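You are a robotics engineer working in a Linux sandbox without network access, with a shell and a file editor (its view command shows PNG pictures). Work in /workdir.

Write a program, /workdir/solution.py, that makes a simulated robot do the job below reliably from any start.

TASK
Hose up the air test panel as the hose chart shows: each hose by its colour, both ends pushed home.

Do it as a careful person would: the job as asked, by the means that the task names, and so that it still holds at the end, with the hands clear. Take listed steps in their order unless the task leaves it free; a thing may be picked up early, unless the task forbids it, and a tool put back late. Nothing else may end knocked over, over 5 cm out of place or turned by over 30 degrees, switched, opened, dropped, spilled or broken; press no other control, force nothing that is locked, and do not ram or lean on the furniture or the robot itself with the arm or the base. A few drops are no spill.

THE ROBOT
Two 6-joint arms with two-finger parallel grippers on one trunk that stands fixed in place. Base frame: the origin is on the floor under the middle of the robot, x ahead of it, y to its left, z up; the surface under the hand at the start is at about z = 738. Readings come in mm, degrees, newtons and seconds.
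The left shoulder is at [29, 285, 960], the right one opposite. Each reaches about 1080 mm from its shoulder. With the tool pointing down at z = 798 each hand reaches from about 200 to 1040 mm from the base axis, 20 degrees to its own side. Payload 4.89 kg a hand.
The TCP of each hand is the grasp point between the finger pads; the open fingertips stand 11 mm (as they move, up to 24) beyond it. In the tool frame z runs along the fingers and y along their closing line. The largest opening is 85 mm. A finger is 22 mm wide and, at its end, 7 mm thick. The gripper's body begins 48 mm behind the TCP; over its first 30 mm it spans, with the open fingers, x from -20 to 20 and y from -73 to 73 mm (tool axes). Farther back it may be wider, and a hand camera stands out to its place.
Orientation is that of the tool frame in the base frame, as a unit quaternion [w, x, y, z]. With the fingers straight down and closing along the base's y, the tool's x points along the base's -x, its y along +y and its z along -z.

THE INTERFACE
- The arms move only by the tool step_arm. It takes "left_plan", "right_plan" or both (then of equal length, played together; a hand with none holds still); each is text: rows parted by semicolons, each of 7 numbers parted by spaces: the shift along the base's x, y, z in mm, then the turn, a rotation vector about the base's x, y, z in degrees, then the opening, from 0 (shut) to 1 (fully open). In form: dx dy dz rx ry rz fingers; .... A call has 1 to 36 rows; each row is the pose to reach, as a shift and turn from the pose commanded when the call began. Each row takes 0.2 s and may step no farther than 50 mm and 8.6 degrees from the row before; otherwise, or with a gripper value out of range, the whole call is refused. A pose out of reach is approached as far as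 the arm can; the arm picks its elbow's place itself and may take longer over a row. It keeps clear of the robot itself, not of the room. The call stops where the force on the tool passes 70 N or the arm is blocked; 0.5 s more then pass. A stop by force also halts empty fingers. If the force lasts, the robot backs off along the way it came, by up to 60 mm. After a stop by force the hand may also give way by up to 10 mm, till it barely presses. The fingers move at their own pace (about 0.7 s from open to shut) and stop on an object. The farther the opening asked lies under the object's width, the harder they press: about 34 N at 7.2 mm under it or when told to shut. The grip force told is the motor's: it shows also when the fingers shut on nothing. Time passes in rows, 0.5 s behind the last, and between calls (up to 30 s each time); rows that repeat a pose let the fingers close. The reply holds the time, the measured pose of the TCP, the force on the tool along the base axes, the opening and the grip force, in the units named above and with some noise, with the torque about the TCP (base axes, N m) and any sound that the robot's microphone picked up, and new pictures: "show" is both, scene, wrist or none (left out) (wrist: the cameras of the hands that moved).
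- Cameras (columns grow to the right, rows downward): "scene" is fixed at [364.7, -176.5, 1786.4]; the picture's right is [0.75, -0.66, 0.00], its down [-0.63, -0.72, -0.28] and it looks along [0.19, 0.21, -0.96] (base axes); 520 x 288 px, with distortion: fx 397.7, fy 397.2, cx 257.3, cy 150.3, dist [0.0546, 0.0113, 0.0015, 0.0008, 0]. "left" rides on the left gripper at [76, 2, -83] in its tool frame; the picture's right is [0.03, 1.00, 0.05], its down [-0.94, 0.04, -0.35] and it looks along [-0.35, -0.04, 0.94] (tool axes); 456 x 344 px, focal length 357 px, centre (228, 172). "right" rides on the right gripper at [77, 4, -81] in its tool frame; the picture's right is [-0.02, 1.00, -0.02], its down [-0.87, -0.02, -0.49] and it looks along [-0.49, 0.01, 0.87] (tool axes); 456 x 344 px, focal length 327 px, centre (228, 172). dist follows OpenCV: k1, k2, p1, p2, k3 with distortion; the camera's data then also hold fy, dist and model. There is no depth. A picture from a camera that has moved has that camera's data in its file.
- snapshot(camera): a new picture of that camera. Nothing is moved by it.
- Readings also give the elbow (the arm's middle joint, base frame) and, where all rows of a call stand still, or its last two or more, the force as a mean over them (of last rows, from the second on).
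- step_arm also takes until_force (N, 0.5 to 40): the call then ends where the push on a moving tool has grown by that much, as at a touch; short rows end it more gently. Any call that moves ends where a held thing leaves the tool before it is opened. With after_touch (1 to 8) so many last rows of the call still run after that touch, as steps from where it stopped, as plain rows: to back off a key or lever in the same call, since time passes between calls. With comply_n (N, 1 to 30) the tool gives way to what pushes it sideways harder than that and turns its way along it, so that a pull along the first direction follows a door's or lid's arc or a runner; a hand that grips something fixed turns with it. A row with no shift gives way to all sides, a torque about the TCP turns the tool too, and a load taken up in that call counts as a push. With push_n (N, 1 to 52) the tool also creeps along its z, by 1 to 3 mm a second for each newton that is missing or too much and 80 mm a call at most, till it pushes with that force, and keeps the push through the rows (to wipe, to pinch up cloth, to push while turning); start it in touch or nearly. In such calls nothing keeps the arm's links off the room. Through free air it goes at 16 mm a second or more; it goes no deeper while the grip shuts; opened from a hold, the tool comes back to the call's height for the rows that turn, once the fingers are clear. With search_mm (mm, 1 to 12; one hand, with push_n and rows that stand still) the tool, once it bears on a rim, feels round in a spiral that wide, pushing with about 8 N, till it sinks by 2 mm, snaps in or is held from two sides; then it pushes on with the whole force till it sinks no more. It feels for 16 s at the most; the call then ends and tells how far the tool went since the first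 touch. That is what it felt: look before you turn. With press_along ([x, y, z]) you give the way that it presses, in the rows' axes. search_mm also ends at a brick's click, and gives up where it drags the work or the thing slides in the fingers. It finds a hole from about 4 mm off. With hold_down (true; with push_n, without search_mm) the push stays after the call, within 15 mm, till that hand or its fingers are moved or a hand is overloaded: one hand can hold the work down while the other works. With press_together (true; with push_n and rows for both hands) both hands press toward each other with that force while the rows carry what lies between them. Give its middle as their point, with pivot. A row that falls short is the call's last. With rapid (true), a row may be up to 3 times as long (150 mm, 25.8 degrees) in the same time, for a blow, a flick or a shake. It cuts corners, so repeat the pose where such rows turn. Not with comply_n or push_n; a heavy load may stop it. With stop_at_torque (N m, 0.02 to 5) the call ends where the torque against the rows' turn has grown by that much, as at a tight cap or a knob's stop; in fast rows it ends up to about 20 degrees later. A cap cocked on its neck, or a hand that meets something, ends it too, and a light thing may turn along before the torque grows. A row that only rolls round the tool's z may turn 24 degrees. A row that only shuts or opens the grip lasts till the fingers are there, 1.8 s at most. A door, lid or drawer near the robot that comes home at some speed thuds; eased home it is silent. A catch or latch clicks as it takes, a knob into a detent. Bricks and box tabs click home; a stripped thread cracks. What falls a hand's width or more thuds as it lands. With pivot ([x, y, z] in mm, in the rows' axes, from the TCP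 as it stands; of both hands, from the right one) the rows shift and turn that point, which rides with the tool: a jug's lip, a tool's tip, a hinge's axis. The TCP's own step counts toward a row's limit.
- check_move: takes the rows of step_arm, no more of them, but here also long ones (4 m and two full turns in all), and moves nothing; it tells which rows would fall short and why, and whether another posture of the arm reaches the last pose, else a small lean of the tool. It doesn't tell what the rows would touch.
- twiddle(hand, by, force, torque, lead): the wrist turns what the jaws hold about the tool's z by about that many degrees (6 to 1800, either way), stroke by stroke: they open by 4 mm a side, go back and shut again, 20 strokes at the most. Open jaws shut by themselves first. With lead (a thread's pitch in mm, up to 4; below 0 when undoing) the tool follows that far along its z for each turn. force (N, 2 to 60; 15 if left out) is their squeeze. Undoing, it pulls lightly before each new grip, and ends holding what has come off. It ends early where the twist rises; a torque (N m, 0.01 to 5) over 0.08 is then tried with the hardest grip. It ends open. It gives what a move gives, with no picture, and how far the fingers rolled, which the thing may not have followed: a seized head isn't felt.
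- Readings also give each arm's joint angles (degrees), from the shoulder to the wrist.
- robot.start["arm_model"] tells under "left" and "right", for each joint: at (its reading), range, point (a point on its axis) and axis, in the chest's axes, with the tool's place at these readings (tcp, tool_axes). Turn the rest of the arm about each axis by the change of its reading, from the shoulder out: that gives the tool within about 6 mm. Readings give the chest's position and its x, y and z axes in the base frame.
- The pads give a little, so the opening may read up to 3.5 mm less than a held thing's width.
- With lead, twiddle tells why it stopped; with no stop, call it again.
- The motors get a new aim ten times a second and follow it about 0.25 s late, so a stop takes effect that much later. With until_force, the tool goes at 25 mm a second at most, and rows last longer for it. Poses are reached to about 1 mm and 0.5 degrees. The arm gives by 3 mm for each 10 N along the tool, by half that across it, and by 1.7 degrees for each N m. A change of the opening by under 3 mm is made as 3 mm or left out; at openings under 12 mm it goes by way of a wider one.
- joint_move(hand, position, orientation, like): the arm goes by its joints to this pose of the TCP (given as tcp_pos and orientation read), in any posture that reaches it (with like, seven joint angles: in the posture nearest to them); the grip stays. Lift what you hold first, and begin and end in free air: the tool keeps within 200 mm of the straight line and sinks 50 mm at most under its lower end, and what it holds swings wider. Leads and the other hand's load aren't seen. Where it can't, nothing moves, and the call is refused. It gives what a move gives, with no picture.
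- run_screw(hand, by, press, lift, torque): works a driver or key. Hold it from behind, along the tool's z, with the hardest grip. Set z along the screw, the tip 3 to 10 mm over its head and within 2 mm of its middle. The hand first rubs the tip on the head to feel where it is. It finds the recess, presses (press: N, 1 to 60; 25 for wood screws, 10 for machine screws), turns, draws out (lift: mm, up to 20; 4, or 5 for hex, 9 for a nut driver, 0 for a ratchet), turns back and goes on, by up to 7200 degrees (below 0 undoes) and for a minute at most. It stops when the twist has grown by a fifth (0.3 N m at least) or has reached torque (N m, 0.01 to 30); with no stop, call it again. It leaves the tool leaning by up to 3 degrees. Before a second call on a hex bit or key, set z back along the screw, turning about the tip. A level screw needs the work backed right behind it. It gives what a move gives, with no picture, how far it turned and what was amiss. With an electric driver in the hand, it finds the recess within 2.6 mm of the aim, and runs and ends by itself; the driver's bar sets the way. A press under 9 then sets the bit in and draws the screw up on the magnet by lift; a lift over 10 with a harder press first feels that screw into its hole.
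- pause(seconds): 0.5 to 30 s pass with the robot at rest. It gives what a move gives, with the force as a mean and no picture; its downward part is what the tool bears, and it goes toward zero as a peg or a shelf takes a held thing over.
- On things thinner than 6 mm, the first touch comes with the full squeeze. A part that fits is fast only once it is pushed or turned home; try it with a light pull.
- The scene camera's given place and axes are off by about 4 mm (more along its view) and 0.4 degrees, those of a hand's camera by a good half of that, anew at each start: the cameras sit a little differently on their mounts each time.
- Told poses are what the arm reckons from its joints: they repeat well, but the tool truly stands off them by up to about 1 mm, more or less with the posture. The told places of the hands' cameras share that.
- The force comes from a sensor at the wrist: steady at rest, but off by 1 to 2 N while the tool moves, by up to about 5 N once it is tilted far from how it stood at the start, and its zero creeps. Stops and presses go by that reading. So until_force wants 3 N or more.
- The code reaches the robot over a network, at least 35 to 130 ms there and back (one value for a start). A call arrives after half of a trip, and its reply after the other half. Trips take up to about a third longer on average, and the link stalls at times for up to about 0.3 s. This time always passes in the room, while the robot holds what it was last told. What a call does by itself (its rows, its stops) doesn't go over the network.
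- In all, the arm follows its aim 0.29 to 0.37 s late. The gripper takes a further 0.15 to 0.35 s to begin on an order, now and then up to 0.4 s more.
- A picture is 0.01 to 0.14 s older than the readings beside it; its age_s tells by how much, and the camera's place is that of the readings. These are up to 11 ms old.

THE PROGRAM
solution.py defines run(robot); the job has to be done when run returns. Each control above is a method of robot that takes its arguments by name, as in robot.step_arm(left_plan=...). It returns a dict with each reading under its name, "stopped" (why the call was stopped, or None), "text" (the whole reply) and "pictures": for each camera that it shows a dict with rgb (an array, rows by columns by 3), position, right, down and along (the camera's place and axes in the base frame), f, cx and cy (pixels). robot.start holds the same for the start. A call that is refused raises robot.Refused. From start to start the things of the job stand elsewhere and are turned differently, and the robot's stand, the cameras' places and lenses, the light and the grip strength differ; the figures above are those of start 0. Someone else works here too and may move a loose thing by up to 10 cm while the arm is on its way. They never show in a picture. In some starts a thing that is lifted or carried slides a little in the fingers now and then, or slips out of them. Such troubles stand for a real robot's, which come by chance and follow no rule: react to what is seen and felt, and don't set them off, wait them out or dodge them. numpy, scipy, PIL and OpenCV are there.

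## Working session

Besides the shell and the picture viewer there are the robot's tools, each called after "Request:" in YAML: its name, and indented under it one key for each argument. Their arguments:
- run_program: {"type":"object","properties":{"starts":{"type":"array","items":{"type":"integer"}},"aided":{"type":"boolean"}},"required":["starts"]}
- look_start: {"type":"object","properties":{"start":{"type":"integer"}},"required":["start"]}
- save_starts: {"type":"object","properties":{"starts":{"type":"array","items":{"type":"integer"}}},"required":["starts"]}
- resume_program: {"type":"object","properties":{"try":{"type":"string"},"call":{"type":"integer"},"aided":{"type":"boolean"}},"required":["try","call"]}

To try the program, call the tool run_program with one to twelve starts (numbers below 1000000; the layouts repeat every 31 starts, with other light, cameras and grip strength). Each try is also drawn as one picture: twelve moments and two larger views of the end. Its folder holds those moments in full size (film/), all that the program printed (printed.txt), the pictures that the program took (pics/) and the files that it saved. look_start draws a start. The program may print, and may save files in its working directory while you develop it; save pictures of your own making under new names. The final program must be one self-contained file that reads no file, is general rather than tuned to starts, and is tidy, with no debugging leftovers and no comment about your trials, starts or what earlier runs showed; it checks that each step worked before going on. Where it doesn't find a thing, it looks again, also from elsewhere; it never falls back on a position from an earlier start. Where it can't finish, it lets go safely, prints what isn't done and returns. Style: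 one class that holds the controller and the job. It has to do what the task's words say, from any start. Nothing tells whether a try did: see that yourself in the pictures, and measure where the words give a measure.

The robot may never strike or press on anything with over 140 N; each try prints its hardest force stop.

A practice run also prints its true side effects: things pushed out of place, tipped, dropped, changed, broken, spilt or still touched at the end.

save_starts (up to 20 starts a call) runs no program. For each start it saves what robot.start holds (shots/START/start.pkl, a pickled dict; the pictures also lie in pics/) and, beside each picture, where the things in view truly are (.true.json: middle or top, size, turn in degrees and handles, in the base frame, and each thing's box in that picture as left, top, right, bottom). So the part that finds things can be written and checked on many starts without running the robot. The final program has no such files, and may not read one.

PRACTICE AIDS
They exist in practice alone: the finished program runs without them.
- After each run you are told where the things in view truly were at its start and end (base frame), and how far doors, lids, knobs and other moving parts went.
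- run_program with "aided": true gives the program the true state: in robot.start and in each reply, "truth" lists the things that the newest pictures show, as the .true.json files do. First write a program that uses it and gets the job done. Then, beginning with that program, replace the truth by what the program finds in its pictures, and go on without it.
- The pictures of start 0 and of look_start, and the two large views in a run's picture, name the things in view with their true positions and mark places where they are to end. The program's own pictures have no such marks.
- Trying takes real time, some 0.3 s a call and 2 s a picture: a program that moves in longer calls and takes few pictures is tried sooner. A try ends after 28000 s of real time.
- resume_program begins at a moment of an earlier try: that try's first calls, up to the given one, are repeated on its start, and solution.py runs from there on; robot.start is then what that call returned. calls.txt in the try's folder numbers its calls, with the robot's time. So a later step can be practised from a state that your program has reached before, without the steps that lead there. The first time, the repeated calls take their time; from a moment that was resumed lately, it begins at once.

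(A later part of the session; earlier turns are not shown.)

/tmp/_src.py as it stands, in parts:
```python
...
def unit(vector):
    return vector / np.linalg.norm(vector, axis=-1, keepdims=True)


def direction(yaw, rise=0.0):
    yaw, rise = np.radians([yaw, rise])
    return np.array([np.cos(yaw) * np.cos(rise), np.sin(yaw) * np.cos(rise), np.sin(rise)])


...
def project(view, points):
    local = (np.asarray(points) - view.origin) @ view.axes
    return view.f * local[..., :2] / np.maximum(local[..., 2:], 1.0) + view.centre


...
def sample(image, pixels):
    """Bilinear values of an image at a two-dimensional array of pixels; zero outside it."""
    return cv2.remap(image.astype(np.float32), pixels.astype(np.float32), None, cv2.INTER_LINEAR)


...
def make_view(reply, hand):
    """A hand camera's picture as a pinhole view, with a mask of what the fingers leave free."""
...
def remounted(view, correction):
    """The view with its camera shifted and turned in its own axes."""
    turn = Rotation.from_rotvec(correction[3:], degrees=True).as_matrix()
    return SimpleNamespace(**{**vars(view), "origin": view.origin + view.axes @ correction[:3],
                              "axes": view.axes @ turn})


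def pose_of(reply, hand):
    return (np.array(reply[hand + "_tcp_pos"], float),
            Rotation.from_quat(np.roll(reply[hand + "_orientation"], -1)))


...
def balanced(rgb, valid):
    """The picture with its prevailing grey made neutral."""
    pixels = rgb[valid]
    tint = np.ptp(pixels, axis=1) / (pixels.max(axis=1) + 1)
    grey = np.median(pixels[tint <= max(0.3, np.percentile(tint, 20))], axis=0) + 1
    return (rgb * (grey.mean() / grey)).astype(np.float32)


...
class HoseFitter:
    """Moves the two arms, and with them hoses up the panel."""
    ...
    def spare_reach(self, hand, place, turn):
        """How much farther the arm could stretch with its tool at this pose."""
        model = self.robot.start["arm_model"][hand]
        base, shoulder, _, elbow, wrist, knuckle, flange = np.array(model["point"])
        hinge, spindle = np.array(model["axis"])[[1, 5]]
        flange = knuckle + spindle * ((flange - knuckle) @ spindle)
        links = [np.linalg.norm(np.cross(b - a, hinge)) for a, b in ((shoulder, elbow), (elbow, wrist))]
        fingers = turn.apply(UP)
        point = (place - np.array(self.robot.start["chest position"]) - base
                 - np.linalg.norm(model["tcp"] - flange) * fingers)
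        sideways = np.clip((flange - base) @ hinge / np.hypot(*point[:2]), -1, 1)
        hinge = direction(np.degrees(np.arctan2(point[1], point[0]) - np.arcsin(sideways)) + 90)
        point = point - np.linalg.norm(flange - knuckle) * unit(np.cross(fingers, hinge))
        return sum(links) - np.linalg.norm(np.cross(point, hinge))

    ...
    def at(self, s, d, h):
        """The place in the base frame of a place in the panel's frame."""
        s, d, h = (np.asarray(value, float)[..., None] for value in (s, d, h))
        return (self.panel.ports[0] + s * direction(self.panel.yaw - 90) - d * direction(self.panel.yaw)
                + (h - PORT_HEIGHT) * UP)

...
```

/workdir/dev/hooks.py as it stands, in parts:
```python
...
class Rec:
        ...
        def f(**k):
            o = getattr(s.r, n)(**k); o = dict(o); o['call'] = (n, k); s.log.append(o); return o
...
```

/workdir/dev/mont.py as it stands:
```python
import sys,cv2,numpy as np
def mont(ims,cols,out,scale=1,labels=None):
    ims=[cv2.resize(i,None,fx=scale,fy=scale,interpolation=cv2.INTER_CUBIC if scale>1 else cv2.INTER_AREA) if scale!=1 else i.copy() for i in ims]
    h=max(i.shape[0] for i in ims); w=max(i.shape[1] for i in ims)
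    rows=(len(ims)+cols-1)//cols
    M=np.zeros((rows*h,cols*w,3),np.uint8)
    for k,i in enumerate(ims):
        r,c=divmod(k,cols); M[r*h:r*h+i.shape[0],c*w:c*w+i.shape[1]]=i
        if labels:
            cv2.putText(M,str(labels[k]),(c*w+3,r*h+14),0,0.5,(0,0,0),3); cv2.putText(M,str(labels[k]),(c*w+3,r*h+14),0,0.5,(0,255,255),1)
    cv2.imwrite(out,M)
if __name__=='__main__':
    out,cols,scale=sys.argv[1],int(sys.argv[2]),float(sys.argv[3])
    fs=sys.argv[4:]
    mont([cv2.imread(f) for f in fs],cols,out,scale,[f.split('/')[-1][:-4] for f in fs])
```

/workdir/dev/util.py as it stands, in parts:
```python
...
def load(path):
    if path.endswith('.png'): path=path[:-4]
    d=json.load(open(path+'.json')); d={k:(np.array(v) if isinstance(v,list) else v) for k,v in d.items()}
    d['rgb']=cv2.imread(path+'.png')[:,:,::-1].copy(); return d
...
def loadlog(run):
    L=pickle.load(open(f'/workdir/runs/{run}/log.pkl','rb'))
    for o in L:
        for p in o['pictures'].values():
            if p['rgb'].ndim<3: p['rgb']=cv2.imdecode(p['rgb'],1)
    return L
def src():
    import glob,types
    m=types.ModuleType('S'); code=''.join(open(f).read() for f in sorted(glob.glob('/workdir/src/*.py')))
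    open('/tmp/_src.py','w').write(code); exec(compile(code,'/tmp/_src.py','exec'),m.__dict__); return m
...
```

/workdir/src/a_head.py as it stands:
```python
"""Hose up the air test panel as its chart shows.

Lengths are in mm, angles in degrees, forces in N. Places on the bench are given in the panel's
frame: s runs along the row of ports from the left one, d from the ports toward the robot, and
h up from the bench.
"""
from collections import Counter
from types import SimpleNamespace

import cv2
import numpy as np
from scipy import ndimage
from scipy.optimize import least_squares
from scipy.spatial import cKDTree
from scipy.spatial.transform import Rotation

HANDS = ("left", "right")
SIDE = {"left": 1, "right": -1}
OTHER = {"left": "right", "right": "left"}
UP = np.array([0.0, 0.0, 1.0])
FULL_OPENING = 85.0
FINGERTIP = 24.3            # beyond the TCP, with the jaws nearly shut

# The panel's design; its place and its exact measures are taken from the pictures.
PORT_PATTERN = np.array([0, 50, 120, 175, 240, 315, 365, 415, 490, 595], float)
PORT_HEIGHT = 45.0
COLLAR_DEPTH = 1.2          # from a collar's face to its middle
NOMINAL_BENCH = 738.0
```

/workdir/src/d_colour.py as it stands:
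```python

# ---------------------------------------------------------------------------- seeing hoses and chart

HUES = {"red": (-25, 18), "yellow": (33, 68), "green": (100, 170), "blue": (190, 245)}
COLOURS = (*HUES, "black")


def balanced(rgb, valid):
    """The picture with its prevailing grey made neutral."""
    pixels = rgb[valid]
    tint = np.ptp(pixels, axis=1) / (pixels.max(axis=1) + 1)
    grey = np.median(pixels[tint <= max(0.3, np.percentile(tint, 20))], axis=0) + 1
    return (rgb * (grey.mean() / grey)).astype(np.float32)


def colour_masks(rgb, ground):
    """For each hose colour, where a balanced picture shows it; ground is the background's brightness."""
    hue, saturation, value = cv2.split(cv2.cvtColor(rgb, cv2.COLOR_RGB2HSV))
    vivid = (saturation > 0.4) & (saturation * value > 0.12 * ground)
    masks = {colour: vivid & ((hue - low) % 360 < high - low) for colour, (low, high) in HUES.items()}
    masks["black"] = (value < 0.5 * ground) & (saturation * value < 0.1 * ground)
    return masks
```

View /workdir/dev/a.png

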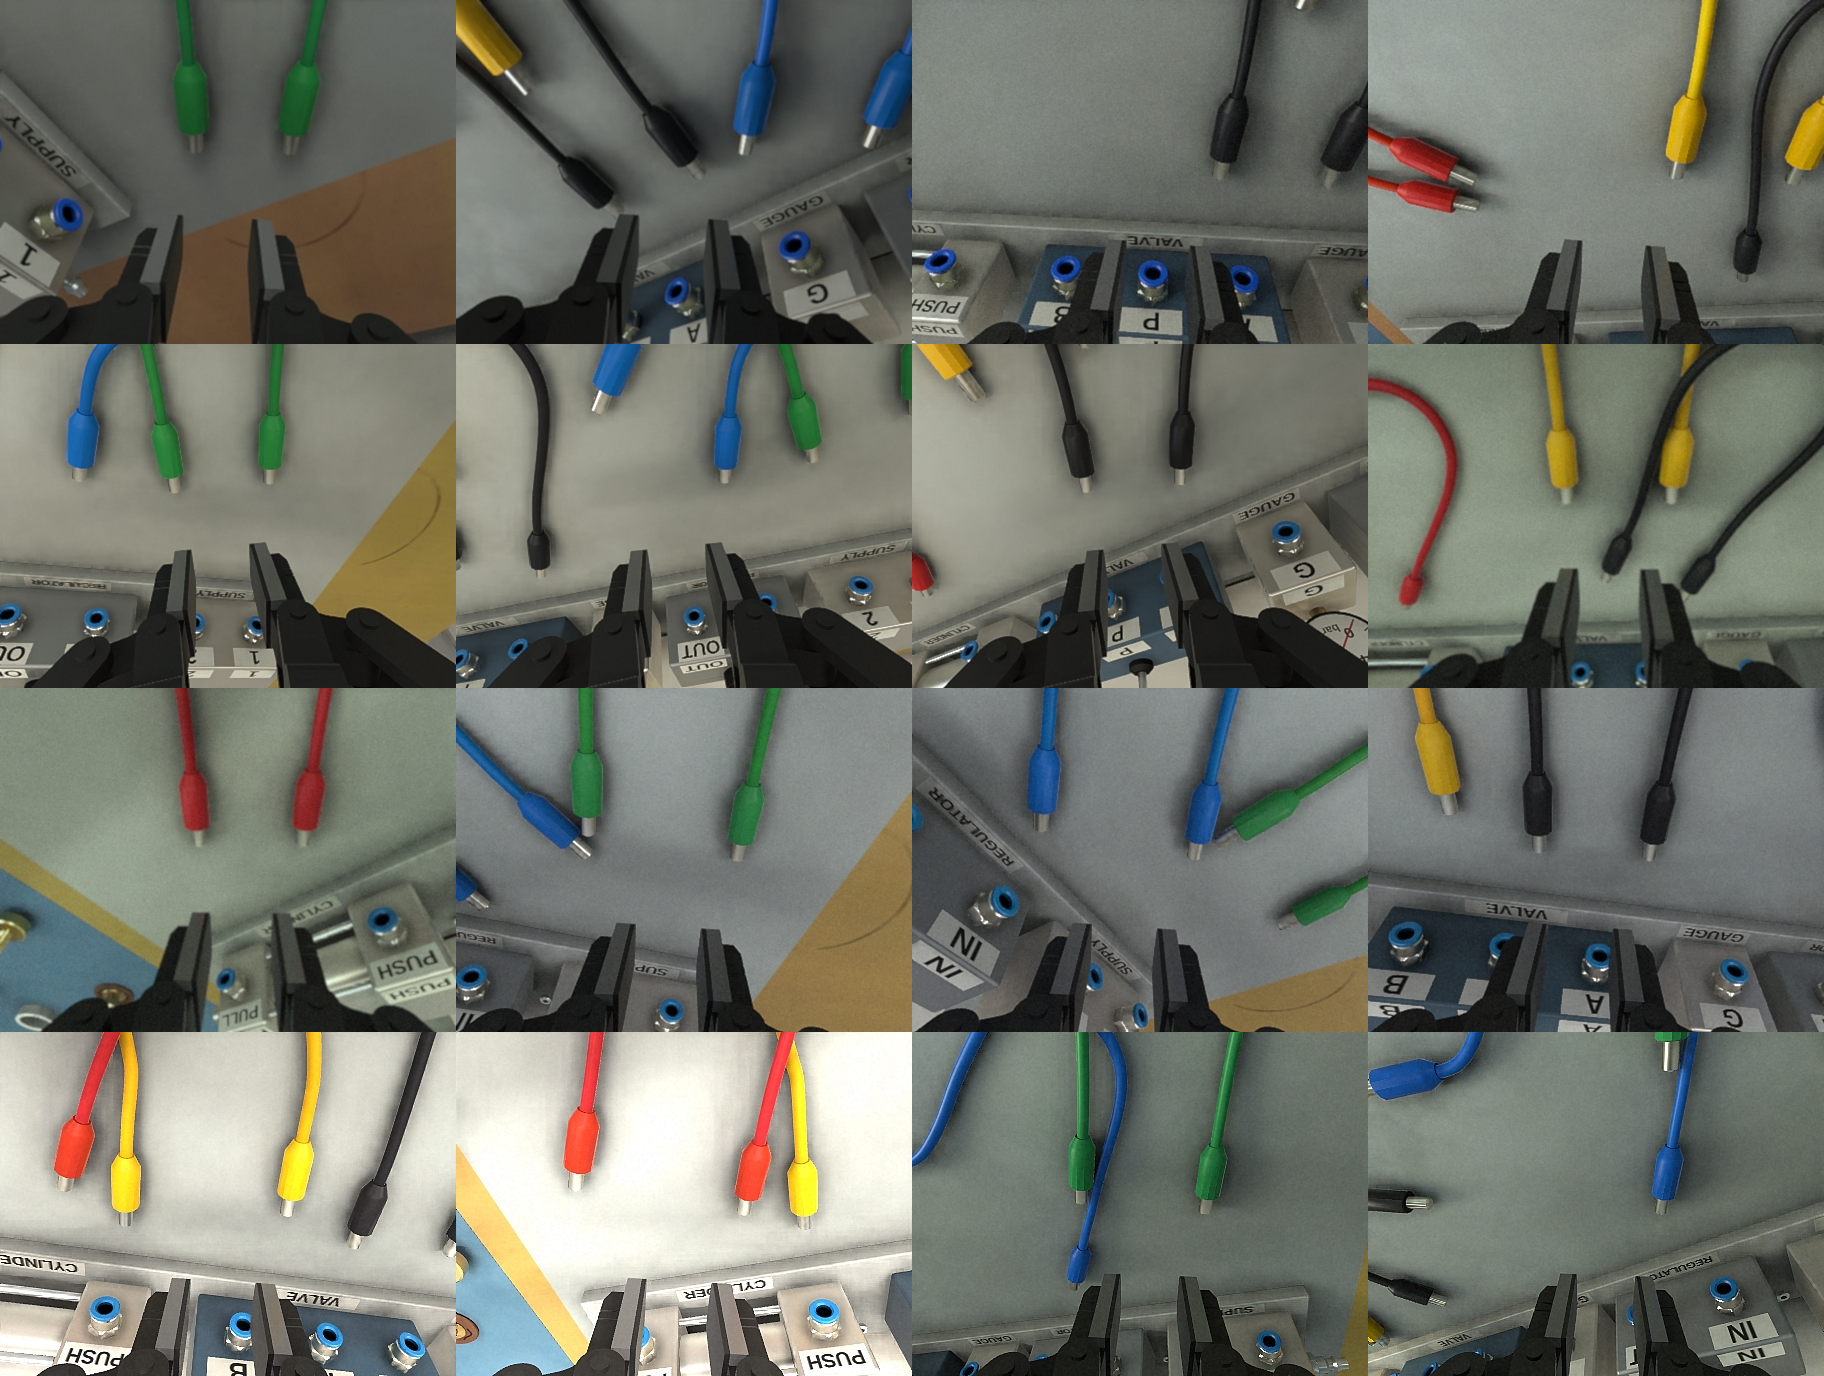

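```bash
cd /workdir && python3 - <<'E'
s=open('src/a_head.py').read()
s=s.replace("NOMINAL_BENCH = 738.0\n","""NOMINAL_BENCH = 738.0

# A plug's design, measured from the front of its sleeve; its size is taken from the pictures.
STEM = 14.0
SLEEVE_RADIUS, NECK_RADIUS, HOSE_RADIUS = 7.3, 4.0, 2.75
BARREL, SLEEVE = 25.0, 33.0
""")
open('src/a_head.py','w').write(s)
E
cat > src/g_plug.py <<'E'


def colour_strength(rgb, colour):
    red, green, blue = cv2.split(rgb)
    return {"red": red - green, "yellow": np.minimum(red, green) - blue, "green": green - np.maximum(red, blue),
            "blue": blue - (red + green) / 2, "black": -40 * np.log(rgb.max(axis=2) + 10)}[colour]


def sleeve_axes(yaw, rise):
    """Columns: toward the tip, to the left of it, and upward."""
    return Rotation.from_euler("ZY", [yaw, -rise], degrees=True).as_matrix()


def sleeve_outline(eye):
    """Points on a sleeve's outline as seen from eye, and the outline's tangents, in the sleeve's axes."""
    def spoke(angle):
        return np.stack([0 * angle, np.cos(angle), np.sin(angle)], -1)

    ahead, facing, away = np.array([1.0, 0, 0]), np.arctan2(eye[2], eye[1]), np.hypot(eye[1], eye[2])
    taper = (SLEEVE_RADIUS - NECK_RADIUS) / (SLEEVE - BARREL)
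    points, tangents = [], []
    for slope, stations in ((0, np.arange(2 - BARREL, -1.5, 1.5)), (taper, np.arange(1 - SLEEVE, -BARREL, 1.0))):
        spread = np.arccos(np.clip((SLEEVE_RADIUS + slope * (eye[0] + BARREL)) / away, -1, 1))
        for side in (1, -1):
            outward = spoke(facing + side * spread)
            points += [x * ahead + (SLEEVE_RADIUS + slope * (x + BARREL)) * outward for x in stations]
            tangents += [ahead + slope * outward] * len(stations)
    rim = facing + np.linspace(-1.0, 1.0, 13)
    return np.vstack([points, SLEEVE_RADIUS * spoke(rim)]), np.vstack([tangents, spoke(rim + np.pi / 2)])


def fit_plug(views, colour, front, yaw):
    """Fit a sleeve that lies on the bench to its outline in the views; None if it is not there."""
    images = [cv2.GaussianBlur(colour_strength(balanced(view.rgb, view.free > 0), colour), (0, 0), 0.8)
              for view in views]

    def placed(x, points):
        return front + x[:3] + (1 + x[5] / 100) * points @ sleeve_axes(yaw + x[3], x[4]).T

    def misses(x):
        return np.concatenate([((project(view, placed(x, points)) - pixels) * normals).sum(axis=1) / zoom
                               for view, points, pixels, normals, zoom in edges])

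    x = np.zeros(6)
    for reach in (5.0, 4.0, 2.5, 1.5, 1.2):
        edges = []
        for view, image in zip(views, images):
            eye = (view.origin - front - x[:3]) @ sleeve_axes(yaw + x[3], x[4])
            zoom = view.f / ((front - view.origin) @ view.axes[:, 2])
            points, tangents = sleeve_outline(eye)
            pixels = project(view, placed(x, points))
            normals = unit(project(view, placed(x, points + 0.1 * tangents)) - pixels)[:, ::-1] * [1, -1]
            normals *= np.sign(((pixels - pixels.mean(axis=0)) * normals).sum(axis=1))[:, None]
            ticks = np.arange(-reach * zoom, reach * zoom, 0.125)
            lines = pixels[:, None] + ticks[:, None] * normals[:, None]
            fall = sample(image, lines - normals[:, None]) - sample(image, lines + normals[:, None])
            fall = ndimage.gaussian_filter1d(fall, 4, axis=1) * (sample(view.free, lines) > 0.99)
            clear = fall.max(axis=1) > 4
            found = pixels + ticks[fall.argmax(axis=1), None] * normals
            edges.append((view, points[clear], found[clear], normals[clear], zoom))
        x = least_squares(lambda x: np.r_[misses(x) / 0.3, x / [10, 10, 2.5, 20, 5, 5]], x,
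                          loss="cauchy", f_scale=reach).x
    if (abs(misses(x)) < 0.7).sum() < 0.6 * len(points) * len(views):
        return None
    return SimpleNamespace(front=front + x[:3], yaw=yaw + x[3], rise=x[4], size=1 + x[5] / 100,
                           share=(abs(misses(x)) < 0.7).sum() / len(points) / len(views), edges=edges, miss=misses(x))
E
cd dev && cat > t7.py <<'E'
from util import *
from mont import mont
import time
S=src(); rng=np.random.default_rng(0)
ims=[];res=[];MM=[]
for i in [1,2,4,6,9,11]:
    L=loadlog(f'009_start{i}')
    two=[k for k,o in enumerate(L) if len(o['pictures'])==2]
    P=pickle.load(open(f'../runs/009_start{i}/panel.pkl','rb'))
    ent=[(o,h) for o in L[two[2]+1:] for h in o['pictures']]
    for (a,h),(b,h2) in zip(ent,ent[1:]):
        pa,Ra=S.pose_of(a,h); pb,Rb=S.pose_of(b,h)
        if h!=h2 or abs(np.linalg.norm(pa-pb)-70)>2 or (Ra*Rb.inv()).magnitude()>0.02: continue
        c=(pa+pb)/2-[0,0,95]
        t=min([t for t in a['truth']+b['truth'] if 'plug' in t['name']],key=lambda t:np.linalg.norm(c-t['centre']))
        V=[S.remounted(S.make_view(o,h),P['mount'][h]) for o in (a,b)]
        yaw=t['yaw']+90; fr=np.array(t['centre'])+S.direction(yaw)*t['size'][2]*0.2
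        g=fr+rng.normal(0,2,3); g[2]=P['ports'][0][2]-45+7.3
        t0=time.time(); f=S.fit_plug(V,t['name'].split()[0],g,yaw+rng.normal(0,5))
        if f is None: print(i,t['name'],'NONE'); continue
        e=(f.front-fr)@S.sleeve_axes(yaw,0)
        print(i,h[0],t['name'][:6],e,'yaw %.1f rise %.1f (%d) size %.3f (%.3f) share %.2f'%(f.yaw-yaw,f.rise,90-t['tilt'],f.size,t['size'][2]/47,f.share))
        if len(f.miss)==2*len(S.sleeve_outline(np.array([1,1,100.]))[0]): MM+=list(f.miss.reshape(2,-1))
        v,pts,px,_,_=f.edges[0]; c=px.mean(0).astype(int); x0,y0=max(c[0]-30,0),max(c[1]-50,0)
        im=cv2.resize(v.rgb.astype('u1')[y0:y0+100,x0:x0+60,::-1],None,fx=3,fy=3,interpolation=cv2.INTER_CUBIC)
        for p in px: cv2.circle(im,tuple(((p-[x0,y0]+.5)*3).astype(int)),1,(255,0,255),-1)
        ims.append(im)
print(np.median(MM,0))
mont(ims[::2],10,'a.png',1)
E
python3 t7.py
```

```text
1 l green  [-0.92  0.42 -0.7 ] yaw -0.5 rise -0.5 (0) size 1.057 (1.064) share 1.00
1 l blue h [-0.81  0.9  -0.89] yaw 0.1 rise -1.5 (0) size 1.073 (1.064) share 0.99
1 l blue h [-1.47  0.31 -0.94] yaw 0.1 rise -1.6 (0) size 1.074 (1.064) share 0.98
1 l black  [-0.72 -0.57 -0.57] yaw -0.3 rise 0.7 (0) size 1.021 (1.064) share 1.00
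1 r black  [-1.42 -0.91  0.24] yaw -0.5 rise 0.2 (0) size 1.025 (1.064) share 1.00
1 r yellow [-0.74 -0.33 -0.77] yaw 0.0 rise -3.3 (3) size 1.050 (1.064) share 1.00
1 r yellow [-0.59  0.08 -0.97] yaw 0.4 rise -1.7 (0) size 1.063 (1.064) share 1.00
1 r red ho [-1.26  0.35  0.02] yaw -0.5 rise -0.6 (0) size 1.054 (1.064) share 1.00
2 l green  [ 0.29 -0.14 -0.17] yaw 0.1 rise -0.8 (0) size 0.970 (0.957) share 1.00
2 l green  [ 0.21 -0.31  1.07] yaw -0.2 rise -0.6 (0) size 0.964 (0.957) share 1.00
2 l blue h [ 0.23  0.01 -0.35] yaw 0.1 rise -6.3 (5) size 0.980 (0.957) share 1.00
2 l blue h [ 0.12 -0.43  0.3 ] yaw 0.0 rise -5.2 (3) size 0.976 (0.957) share 1.00
2 black hose plug NONE
2 r black  [-0.7   0.43  0.42] yaw -0.3 rise 0.4 (0) size 0.927 (0.957) share 1.00
2 r yellow [ 0.26 -0.6  -0.87] yaw -0.3 rise -1.5 (0) size 0.961 (0.957) share 0.98
2 r yellow [ 0.39 -0.39 -1.25] yaw 0.2 rise -0.9 (0) size 0.958 (0.957) share 1.00
2 r red ho [ 0.48 -0.36 -1.26] yaw -0.3 rise -0.9 (0) size 0.973 (0.957) share 1.00
2 r red ho [-0.02  0.12 -0.56] yaw -0.2 rise -1.3 (0) size 0.970 (0.957) share 1.00
4 l green  [-0.25  0.69 -0.41] yaw -0.2 rise -0.6 (0) size 0.970 (0.957) share 1.00
4 l green  [-1.02  0.98  0.34] yaw 0.1 rise -0.3 (0) size 0.963 (0.957) share 1.00
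4 l blue h [-0.83  1.4   0.37] yaw -0.1 rise -1.3 (0) size 0.965 (0.957) share 1.00
4 l blue h [-1.13  0.81  0.09] yaw 0.1 rise -0.5 (0) size 0.966 (0.957) share 1.00
4 l black  [-1.5   0.27  0.76] yaw 0.1 rise 0.5 (0) size 0.933 (0.957) share 1.00
4 r black  [0.38 0.89 0.15] yaw 0.0 rise 0.1 (0) size 0.948 (0.957) share 1.00
4 r yellow [ 0.25  1.23 -0.16] yaw 0.1 rise -0.5 (0) size 0.960 (0.957) share 1.00
4 r yellow [-0.26  1.43  0.27] yaw 0.2 rise -1.8 (1) size 0.958 (0.957) share 1.00
4 r red ho [ 0.19  1.7  -1.17] yaw 1.0 rise -6.3 (5) size 0.969 (0.957) share 1.00
4 r red ho [-0.82  0.57  0.27] yaw -0.2 rise -1.1 (0) size 0.962 (0.957) share 1.00
6 l green  [-0.25  0.35 -1.53] yaw -0.2 rise -2.2 (0) size 0.996 (0.979) share 1.00
6 l green  [-0.67  1.24 -2.22] yaw -0.0 rise -7.2 (3) size 1.007 (0.979) share 0.94
6 l blue h [-0.67  0.44 -0.32] yaw -0.5 rise -1.4 (0) size 0.988 (0.979) share 1.00
6 l black  [-0.08  1.22  0.96] yaw 0.3 rise -0.2 (0) size 0.968 (0.979) share 1.00
6 l black  [-1.16  0.68  0.92] yaw -0.3 rise 0.9 (0) size 0.957 (0.979) share 1.00
6 r yellow [-0.76  0.77 -1.32] yaw -0.2 rise -0.1 (-3) size 0.982 (0.979) share 0.99
6 r yellow [-0.52  1.77 -1.24] yaw 1.2 rise -2.5 (0) size 0.980 (0.979) share 1.00
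6 r red ho [ 0.12  0.94 -2.55] yaw -0.6 rise -3.4 (0) size 1.020 (0.979) share 0.96
6 r red ho [-1.77  0.98 -0.05] yaw -1.3 rise -4.2 (0) size 1.051 (0.979) share 0.71
9 l green  [-1.    0.73 -1.55] yaw 0.6 rise -1.0 (0) size 0.980 (0.979) share 1.00
9 l blue h [-0.87  0.64 -1.91] yaw 0.1 rise -0.8 (0) size 0.978 (0.979) share 1.00
9 l black  [-0.42  0.06 -0.5 ] yaw -0.5 rise 5.8 (-5) size 0.949 (0.979) share 0.98
9 r black  [-1.44  0.25  0.15] yaw -0.5 rise 4.6 (-5) size 0.945 (0.979) share 1.00
9 r yellow [-0.93  0.47 -0.83] yaw -0.3 rise -0.5 (0) size 0.962 (0.979) share 1.00
9 r red ho [ 7.88 -1.52  2.24] yaw -2.9 rise 9.7 (10) size 0.984 (0.979) share 0.69
9 r red ho [ 9.    1.63 -1.41] yaw 5.3 rise -2.7 (-5) size 0.986 (0.979) share 0.68
11 l blue h [-0.49  0.31 -0.32] yaw 0.1 rise -1.2 (0) size 0.926 (0.936) share 1.00
11 l blue h [-0.54 -0.13 -0.52] yaw -0.6 rise -1.1 (0) size 0.927 (0.936) share 1.00
11 l black  [-1.02 -0.07 -0.04] yaw -0.2 rise 0.3 (0) size 0.901 (0.936) share 1.00
11 r black  [-0.87 -0.47  2.14] yaw -0.4 rise 1.6 (0) size 0.893 (0.936) share 0.95
11 r yellow [-0.21 -0.99  0.45] yaw 0.2 rise -1.1 (0) size 0.919 (0.936) share 0.98
11 r yellow [-0.38 -0.4   1.06] yaw 0.1 rise -0.9 (0) size 0.916 (0.936) share 1.00
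11 r red ho [-0.12  0.05  0.63] yaw -0.4 rise -0.8 (0) size 0.927 (0.936) share 1.00
11 r red ho [0.02 0.04 0.64] yaw -0.1 rise -1.3 (0) size 0.926 (0.936) share 1.00
[-0.04 -0.05 -0.06 -0.05 -0.07 -0.08 -0.08 -0.05 -0.06 -0.06 -0.04 -0.04 -0.03  0.01  0.02 -0.05 -0.04 -0.04 -0.03 -0.04 -0.02 -0.02 -0.04 -0.04 -0.02 -0.03 -0.03 -0.04 -0.04 -0.01  0.21  0.1   0.05
  0.03 -0.01 -0.04 -0.05  0.13  0.08  0.07  0.04 -0.01 -0.08 -0.1  -0.03 -0.02 -0.03 -0.04  0.02  0.04  0.01  0.05  0.03  0.    0.04  0.07  0.07]
```

```bash
cd /workdir/dev && cat > t7b.py <<'E'
from util import *
S=src()
cases=[]
for i in [1,2,4,6,9,11]:
    L=loadlog(f'009_start{i}')
    two=[k for k,o in enumerate(L) if len(o['pictures'])==2]
    P=pickle.load(open(f'../runs/009_start{i}/panel.pkl','rb'))
    ent=[(o,h) for o in L[two[2]+1:] for h in o['pictures']]
    for (a,h),(b,h2) in zip(ent,ent[1:]):
        pa,Ra=S.pose_of(a,h); pb,Rb=S.pose_of(b,h)
        if h!=h2 or abs(np.linalg.norm(pa-pb)-70)>2 or (Ra*Rb.inv()).magnitude()>0.02: continue
        c=(pa+pb)/2-[0,0,95]
        t=min([t for t in a['truth']+b['truth'] if 'plug' in t['name']],key=lambda t:np.linalg.norm(c-t['centre']))
        if t['tilt']!=90: continue
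        V=[S.remounted(S.make_view(o,h),P['mount'][h]) for o in (a,b)]
        cases.append((V,t,P))
orig=S.colour_strength
for name,fn in (('lin',lambda x:x),('sqrt',lambda x:20*np.sqrt(x+5)),('log',lambda x:80*np.log(x+15))):
  for bar,neck in ((25,4),(24.5,4.1)):
    S.BARREL=bar; S.NECK_RADIUS=neck
    S.colour_strength=lambda rgb,c:orig(rgb if c=='black' else fn(rgb),c)
    R={};rng=np.random.default_rng(0);none=0
    for V,t,P in cases:
        yaw=t['yaw']+90; fr=np.array(t['centre'])+S.direction(yaw)*t['size'][2]*0.2
        g=fr+rng.normal(0,1.5,3); g[2]=P['ports'][0][2]-45+7.3
        c=t['name'].split()[0]; f=S.fit_plug(V,c,g,yaw+rng.normal(0,4))
        if f is None: none+=1; continue
        R.setdefault(c,[]).append([f.rise,(f.front-fr)[2],f.size*47-t['size'][2]])
    print(name,bar,none,*[f'{c[:3]} {np.median(v,0)} sd {np.std(np.array(v)[:,0]):.1f}' for c,v in R.items()])
E
python3 t7b.py
```

```text
lin 25 0 gre [-0.57 -0.4   0.29] sd 0.6 blu [-1.27 -0.44  0.38] sd 0.4 bla [ 0.43  0.43 -1.43] sd 0.5 yel [-1.07 -0.9   0.01] sd 0.6 red [-1.07  0.03  0.4 ] sd 1.3
lin 24.5 0 gre [-0.55 -0.35  0.41] sd 0.6 blu [-1.2  -0.46  0.5 ] sd 0.4 bla [ 0.4   0.41 -1.35] sd 0.5 yel [-0.97 -0.87  0.13] sd 0.6 red [-1.1   0.03  0.54] sd 0.9
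sqrt 25 1 gre [-0.28 -0.28 -0.03] sd 0.6 blu [-0.37 -0.3  -0.38] sd 0.4 bla [ 0.43  0.43 -1.43] sd 0.5 yel [ 0.13 -0.32 -1.43] sd 0.5 red [-0.32  0.32 -0.12] sd 1.4
sqrt 24.5 1 gre [-0.31 -0.27  0.07] sd 0.8 blu [-0.36 -0.32 -0.26] sd 0.4 bla [ 0.4   0.41 -1.35] sd 0.5 yel [ 0.16 -0.32 -1.33] sd 0.6 red [-0.23  0.27 -0.03] sd 1.4
log 25 1 gre [-0.11 -0.21 -0.24] sd 0.8 blu [-0.21 -0.26 -0.81] sd 0.4 bla [ 0.43  0.43 -1.43] sd 0.5 yel [ 0.76 -0.11 -2.16] sd 0.7 red [ 0.    0.19 -0.67] sd 1.9
log 24.5 1 gre [-0.09 -0.22 -0.12] sd 0.9 blu [-0.02 -0.27 -0.7 ] sd 0.5 bla [ 0.4   0.41 -1.35] sd 0.5 yel [ 0.76 -0.11 -2.06] sd 0.8 red [-0.13  0.2  -0.53] sd 1.8
```

```bash
cd /workdir && python3 - <<'E'
s=open('src/a_head.py').read()
s=s.replace("7.3, 4.0, 2.75","7.3, 4.1, 2.75").replace("BARREL, SLEEVE = 25.0, 33.0\n","""BARREL, SLEEVE = 24.5, 33.0

MAP_CORNER = np.array([-70, 0])     # the bench is mapped at 1 mm a pixel, from this (s, d) on
MAP_SIZE = np.array([720, 480])
""")
open('src/a_head.py','w').write(s)
s=open('src/g_plug.py').read()
a=s.index("def colour_strength"); b=s.index("def sleeve_axes")
s=s[:a]+s[b:]
open('src/g_plug.py','w').write(s)
open('src/d_colour.py','a').write('''

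def colour_strength(rgb, colour):
    """How strongly each pixel shows a colour; it falls most steeply at a hose's edge."""
    red, green, blue = cv2.split(20 * np.sqrt(rgb + 5))
    return {"red": red - green, "yellow": np.minimum(red, green) - blue, "green": green - np.maximum(red, blue),
            "blue": blue - (red + green) / 2, "black": -40 * np.log(rgb.max(axis=2) + 10)}[colour]
''')
import sys; sys.path.insert(0,'dev')
from util import *
L=loadlog('009_start1'); print(L[0]['arm_model']['left']['range'],L[0]['arm_model']['right']['range'])
for r in ('005_start0','007_start0','008_start0'):
    try:
        for o in loadlog(r):
            t=[(t['centre'],t['yaw'],t['tilt']) for t in o.get('truth',[]) if t['name']=='blue hose plug']
            if t: print(r,t)
    except Exception as e: print(e)
E
cat > src/f_bench.py <<'E'


def disc(radius):
    return cv2.getStructuringElement(cv2.MORPH_ELLIPSE, (2 * radius + 1, 2 * radius + 1))


def distance_to(mask):
    return np.minimum(cv2.distanceTransform((~mask).astype(np.uint8), cv2.DIST_L2, 5), 1000)


def spots(mask):
    """The (s, d) of a bench map's marked pixels."""
    return np.argwhere(mask)[:, ::-1] + MAP_CORNER


def stitch(views, points):
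    """One evenly lit picture of these points from the nearest views, and where any view saw them."""
    picture = np.full(points.shape, 128, np.float32)
    nearness = np.zeros(points.shape[:2])
    for view in views:
        pixels = project(view, points)
        seen = sample(view.free, pixels) > 0.999
        if seen.any():
            rgb = balanced(sample(view.rgb, pixels), seen)
            near = seen / np.linalg.norm(points - view.origin, axis=-1)
            picture[near > nearness] = rgb[near > nearness] * 128 / np.median(rgb[seen])
            nearness = np.maximum(near, nearness)
    return picture, nearness > 0


def hose_masks(picture, seen):
    """Where each hose lies in a picture of the bench."""
    ground = cv2.medianBlur(picture.max(axis=2).clip(0, 255).astype(np.uint8), 61).astype(np.float32)
    picture = cv2.GaussianBlur(picture, (0, 0), 0.7)
    masks = colour_masks(picture, ground)
    for colour, mask in masks.items():
        strength = colour_strength(picture, colour) - colour_strength(cv2.merge([ground] * 3), colour)
        mask &= seen & (strength > 0.5 * cv2.dilate(strength * mask, disc(4)))
        mask = cv2.morphologyEx(mask.astype(np.uint8), cv2.MORPH_CLOSE, disc(2))
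        _, pieces, stats, _ = cv2.connectedComponentsWithStats(mask)
        masks[colour] = (mask > 0) & (stats[pieces, cv2.CC_STAT_AREA] > 60)
    return masks


def turned_grid(angle, radius):
    """A filter's coordinates ahead and to the left, for a heading turned by angle from the panel."""
    d, s = np.mgrid[-radius:radius + 1, -radius:radius + 1]
    cos, sin = direction(angle)[:2]
    return -s * sin - d * cos, -s * cos + d * sin


def find_plugs(mask):
    """The plugs in a hose's mask, from left to right: the (s, d) of each sleeve's front, and its heading."""
    angles, scores = np.arange(-180, 180, 6), []
    padded = np.pad(mask, 12).astype(np.float32)
    left, top, width, height = cv2.boundingRect(cv2.dilate(padded.astype(np.uint8), disc(4)))
    if not width:
        return []
    for angle in angles:
        x, y = turned_grid(angle, 44)
        zones = ((1.0, -23, -1, -1, 5.5), (0.3, -40, -23, -1, 2), (-0.6, 1.5, 7, -1, 7), (-0.6, -23, 3, 8.5, 12),
                 (-0.3, -40, -32, 6, 10))
        kernel = 0
        for weight, rear, front, inner, outer in zones:
            zone = (rear < x) & (x < front) & (inner < abs(y)) & (abs(y) < outer)
            kernel = kernel + weight * zone / zone.sum()
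        scores.append(cv2.filter2D(padded[top:top + height, left:left + width], -1, kernel,
                                   borderType=cv2.BORDER_CONSTANT))
    scores = ndimage.gaussian_filter(np.array(scores), 0.7, mode="wrap")
    d, s = np.mgrid[top:top + height, left:left + width] - 12
    fronts = np.stack([s, d], -1) + MAP_CORNER
    middles = fronts + np.array([BARREL / 2 * direction(angle)[1::-1] for angle in angles])[:, None, None]
    plugs = []
    while len(plugs) < 2 and scores.max() > 0.85:
        best = np.unravel_index(scores.argmax(), scores.shape)
        plugs.append(SimpleNamespace(spot=fronts[best[1:]], angle=angles[best[0]], score=scores[best]))
        scores[np.linalg.norm(middles - middles[best], axis=-1) < 13] = 0
    return sorted(plugs, key=lambda plug: plug.spot[0])


def find_holds(mask, clutter):
    """Rows of (s, d, heading) where a hose runs fairly straight with room for a finger on each side."""
    holds = []
    ridge = cv2.GaussianBlur(mask.astype(np.float32), (0, 0), 2.0)
    for angle in range(-90, 90, 10):
        x, y = turned_grid(angle, 26)
        line, flanks = (abs(x) < 8) & (abs(y) < 1), (abs(x) < 13) & (abs(y) > 7.5) & (abs(y) < 20)
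        along = cv2.filter2D(ridge, -1, line / line.sum())
        beside = cv2.filter2D(clutter.astype(np.float32), -1, flanks * 1.0)
        holds.append((along, beside))
    along, beside = np.moveaxis(np.array(holds), 1, 0)
    best = along.argmax(axis=0)
    good = mask & (along.max(axis=0) > np.maximum(0.5, 0.93 * cv2.dilate(along.max(axis=0), disc(2))))
    good &= (np.take_along_axis(beside, best[None], 0)[0] < 4) & (distance_to(distance_to(~mask) > 5.3) > 24)
    return np.c_[spots(good), 10 * best[good] - 90]
E
cd dev && cat > t8.py <<'E'
from util import *
from mont import mont
import time
S=src()
COL={'red':(0,0,255),'yellow':(0,255,255),'green':(0,200,0),'blue':(255,0,0),'black':(0,0,0)}
def draw(M,seen,ms):
    o=(M.clip(0,255)[:,:,::-1]*0.5+110).astype('u1').copy(); o[~seen]=(255,200,255)
    al=np.any(list(ms.values()),0)
    for c,m in ms.items(): o[m]=COL[c]
    for c,m in ms.items():
        for p in S.find_plugs(m):
            q=p.spot-S.MAP_CORNER; e=q-14*S.direction(p.angle)[1::-1]
            cv2.line(o,tuple(map(int,q)),tuple(map(int,e)),(255,0,255),2); cv2.putText(o,'%.2f'%p.score,(int(q[0])+8,int(q[1])+10),0,0.35,(0,0,120))
        for s,d,a in S.find_holds(m,al): o[d-S.MAP_CORNER[1],s-S.MAP_CORNER[0]]=(255,255,255) if c!='yellow' else 0
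    return o
if __name__=='__main__':
  ims=[]
  for i in [1,2,4,6,9,11]:
    L=loadlog(f'009_start{i}'); P=pickle.load(open(f'../runs/009_start{i}/panel.pkl','rb'))
    J=S.HoseFitter(S.SimpleNamespace(start=L[0])); J.panel=S.SimpleNamespace(**P)
    two=[k for k,o in enumerate(L) if len(o['pictures'])==2]
    D,Sg=np.mgrid[0:480,-70:650]; W=J.at(Sg,D,5); t=time.time()
    M,seen=S.stitch([S.remounted(S.make_view(L[k],h),P['mount'][h]) for k in two[1:3] for h in S.HANDS],W)
    ms=S.hose_masks(M,seen); t1=time.time()
    ims.append(draw(M,seen,ms)[:360]); print(t1-t,time.time()-t1,{c:(int(m.sum()),cv2.connectedComponents(m.astype('u1'))[0]-1) for c,m in ms.items()})
  mont(ims,2,'a.png',1)
E
python3 t8.py
```

```text
[[-170.0, 170.0], [-95.0, 112.0], [0.0, 0.0], [2.0, 164.0], [-66.0, 273.0], [-170.0, 170.0], [-175.0, 175.0]] [[-170.0, 170.0], [-95.0, 112.0], [0.0, 0.0], [2.0, 164.0], [-66.0, 273.0], [-170.0, 170.0], [-175.0, 175.0]]
005_start0 [([662.0, 175.0, 746.0], -88.0, 90), ([664.0, 115.0, 746.0], -88.0, 90)]
005_start0 [([662.0, 175.0, 746.0], -88.0, 90), ([664.0, 115.0, 746.0], -88.0, 90)]
005_start0 [([662.0, 175.0, 746.0], -88.0, 90), ([664.0, 115.0, 746.0], -88.0, 90)]
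005_start0 [([662.0, 177.0, 747.0], -85.0, 84), ([664.0, 115.0, 791.0], -88.0, 90)]
005_start0 [([681.0, 184.0, 747.0], -106.0, 84), ([682.0, 155.0, 783.0], -94.0, 90)]
005_start0 [([681.0, 184.0, 747.0], -106.0, 84), ([682.0, 155.0, 784.0], -94.0, 90)]
005_start0 [([699.0, 186.0, 747.0], -100.0, 82), ([708.0, 153.0, 783.0], -94.0, 90)]
005_start0 [([700.0, 186.0, 747.0], -100.0, 82), ([710.0, 153.0, 783.0], -94.0, 90)]
005_start0 [([701.0, 187.0, 747.0], -99.0, 82), ([712.0, 153.0, 783.0], -94.0, 90)]
005_start0 [([702.0, 187.0, 747.0], -99.0, 82), ([713.0, 153.0, 783.0], -94.0, 90)]
005_start0 [([706.0, 188.0, 747.0], -99.0, 80), ([714.0, 154.0, 783.0], -94.0, 90)]
005_start0 [([707.0, 188.0, 747.0], -99.0, 80), ([715.0, 154.0, 784.0], -94.0, 90)]
005_start0 [([707.0, 188.0, 747.0], -99.0, 80), ([716.0, 154.0, 784.0], -94.0, 89)]
005_start0 [([710.0, 189.0, 748.0], -99.0, 80), ([719.0, 154.0, 784.0], -94.0, 90)]
005_start0 [([710.0, 189.0, 748.0], -99.0, 80), ([719.0, 154.0, 784.0], -94.0, 89)]
005_start0 [([715.0, 191.0, 748.0], -101.0, 79), ([720.0, 153.0, 784.0], -94.0, 89)]
005_start0 [([715.0, 191.0, 748.0], -101.0, 79), ([721.0, 153.0, 784.0], -94.0, 89)]
005_start0 [([715.0, 191.0, 748.0], -101.0, 79), ([721.0, 153.0, 784.0], -94.0, 89)]
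005_start0 [([719.0, 194.0, 748.0], -99.0, 80), ([724.0, 153.0, 784.0], -94.0, 89)]
005_start0 [([719.0, 194.0, 748.0], -99.0, 80), ([726.0, 153.0, 784.0], -94.0, 89)]
005_start0 [([719.0, 194.0, 748.0], -99.0, 80), ([726.0, 153.0, 784.0], -94.0, 89)]
005_start0 [([719.0, 194.0, 748.0], -99.0, 80), ([726.0, 153.0, 784.0], -94.0, 89)]
005_start0 [([719.0, 194.0, 748.0], -99.0, 80), ([726.0, 153.0, 784.0], -94.0, 89)]
005_start0 [([719.0, 194.0, 748.0], -99.0, 80), ([726.0, 153.0, 784.0], -94.0, 89)]
005_start0 [([719.0, 194.0, 748.0], -99.0, 80), ([726.0, 153.0, 784.0], -94.0, 89)]
005_start0 [([719.0, 194.0, 748.0], -99.0, 80), ([726.0, 153.0, 784.0], -94.0, 89)]
005_start0 [([719.0, 194.0, 748.0], -99.0, 80), ([726.0, 153.0, 784.0], -94.0, 89)]
005_start0 [([719.0, 194.0, 748.0], -99.0, 80), ([726.0, 153.0, 784.0], -94.0, 90)]
005_start0 [([719.0, 194.0, 748.0], -99.0, 80), ([726.0, 153.0, 784.0], -94.0, 90)]
005_start0 [([719.0, 194.0, 748.0], -99.0, 80), ([726.0, 153.0, 783.0], -94.0, 90)]
005_start0 [([719.0, 194.0, 748.0], -99.0, 80), ([726.0, 153.0, 783.0], -94.0, 90)]
005_start0 [([719.0, 194.0, 748.0], -99.0, 80), ([726.0, 153.0, 783.0], -94.0, 90)]
005_start0 [([719.0, 194.0, 748.0], -99.0, 80), ([726.0, 153.0, 783.0], -94.0, 91)]
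005_start0 [([719.0, 194.0, 748.0], -99.0, 80), ([726.0, 153.0, 783.0], -94.0, 91)]
005_start0 [([719.0, 194.0, 748.0], -99.0, 80), ([726.0, 153.0, 783.0], -94.0, 91)]
005_start0 [([719.0, 194.0, 748.0], -99.0, 80), ([726.0, 153.0, 783.0], -94.0, 92)]
005_start0 [([719.0, 194.0, 748.0], -99.0, 80), ([726.0, 153.0, 783.0], -94.0, 92)]
005_start0 [([719.0, 194.0, 748.0], -99.0, 80), ([719.0, 154.0, 783.0], -94.0, 91)]
005_start0 [([718.0, 193.0, 748.0], -99.0, 80), ([712.0, 153.0, 783.0], -94.0, 91)]
005_start0 [([718.0, 193.0, 748.0], -100.0, 79), ([710.0, 153.0, 783.0], -94.0, 91)]
005_start0 [([718.0, 194.0, 747.0], -102.0, 80), ([708.0, 153.0, 784.0], -94.0, 91)]
005_start0 [([718.0, 194.0, 747.0], -102.0, 80), ([706.0, 153.0, 784.0], -94.0, 91)]
005_start0 [([717.0, 194.0, 747.0], -103.0, 81), ([704.0, 153.0, 783.0], -94.0, 91)]
005_start0 [([717.0, 194.0, 747.0], -103.0, 81), ([702.0, 153.0, 783.0], -94.0, 91)]
005_start0 [([716.0, 194.0, 747.0], -104.0, 81), ([700.0, 153.0, 783.0], -94.0, 91)]
005_start0 [([715.0, 194.0, 747.0], -104.0, 81), ([698.0, 154.0, 783.0], -94.0, 91)]
0.3953554630279541 2.923936128616333 {'red': (2595, 2), 'yellow': (2994, 1), 'green': (2620, 1), 'blue': (2974, 3), 'black': (2351, 2)}
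0.38099169731140137 2.9035425186157227 {'red': (2522, 1), 'yellow': (2728, 2), 'green': (1631, 3), 'blue': (2703, 1), 'black': (2478, 1)}
0.3737208843231201 2.844485282897949 {'red': (2669, 2), 'yellow': (2504, 2), 'green': (2187, 1), 'blue': (2766, 1), 'black': (2803, 1)}
0.3986203670501709 2.8903379440307617 {'red': (2451, 2), 'yellow': (2876, 1), 'green': (2385, 1), 'blue': (2710, 2), 'black': (2287, 4)}
0.36290788650512695 2.8005387783050537 {'red': (2602, 1), 'yellow': (2332, 3), 'green': (2263, 1), 'blue': (2691, 3), 'black': (2606, 1)}
0.3788776397705078 2.662468910217285 {'red': (2524, 1), 'yellow': (2628, 1), 'green': (1928, 2), 'blue': (2551, 1), 'black': (2618, 2)}
```

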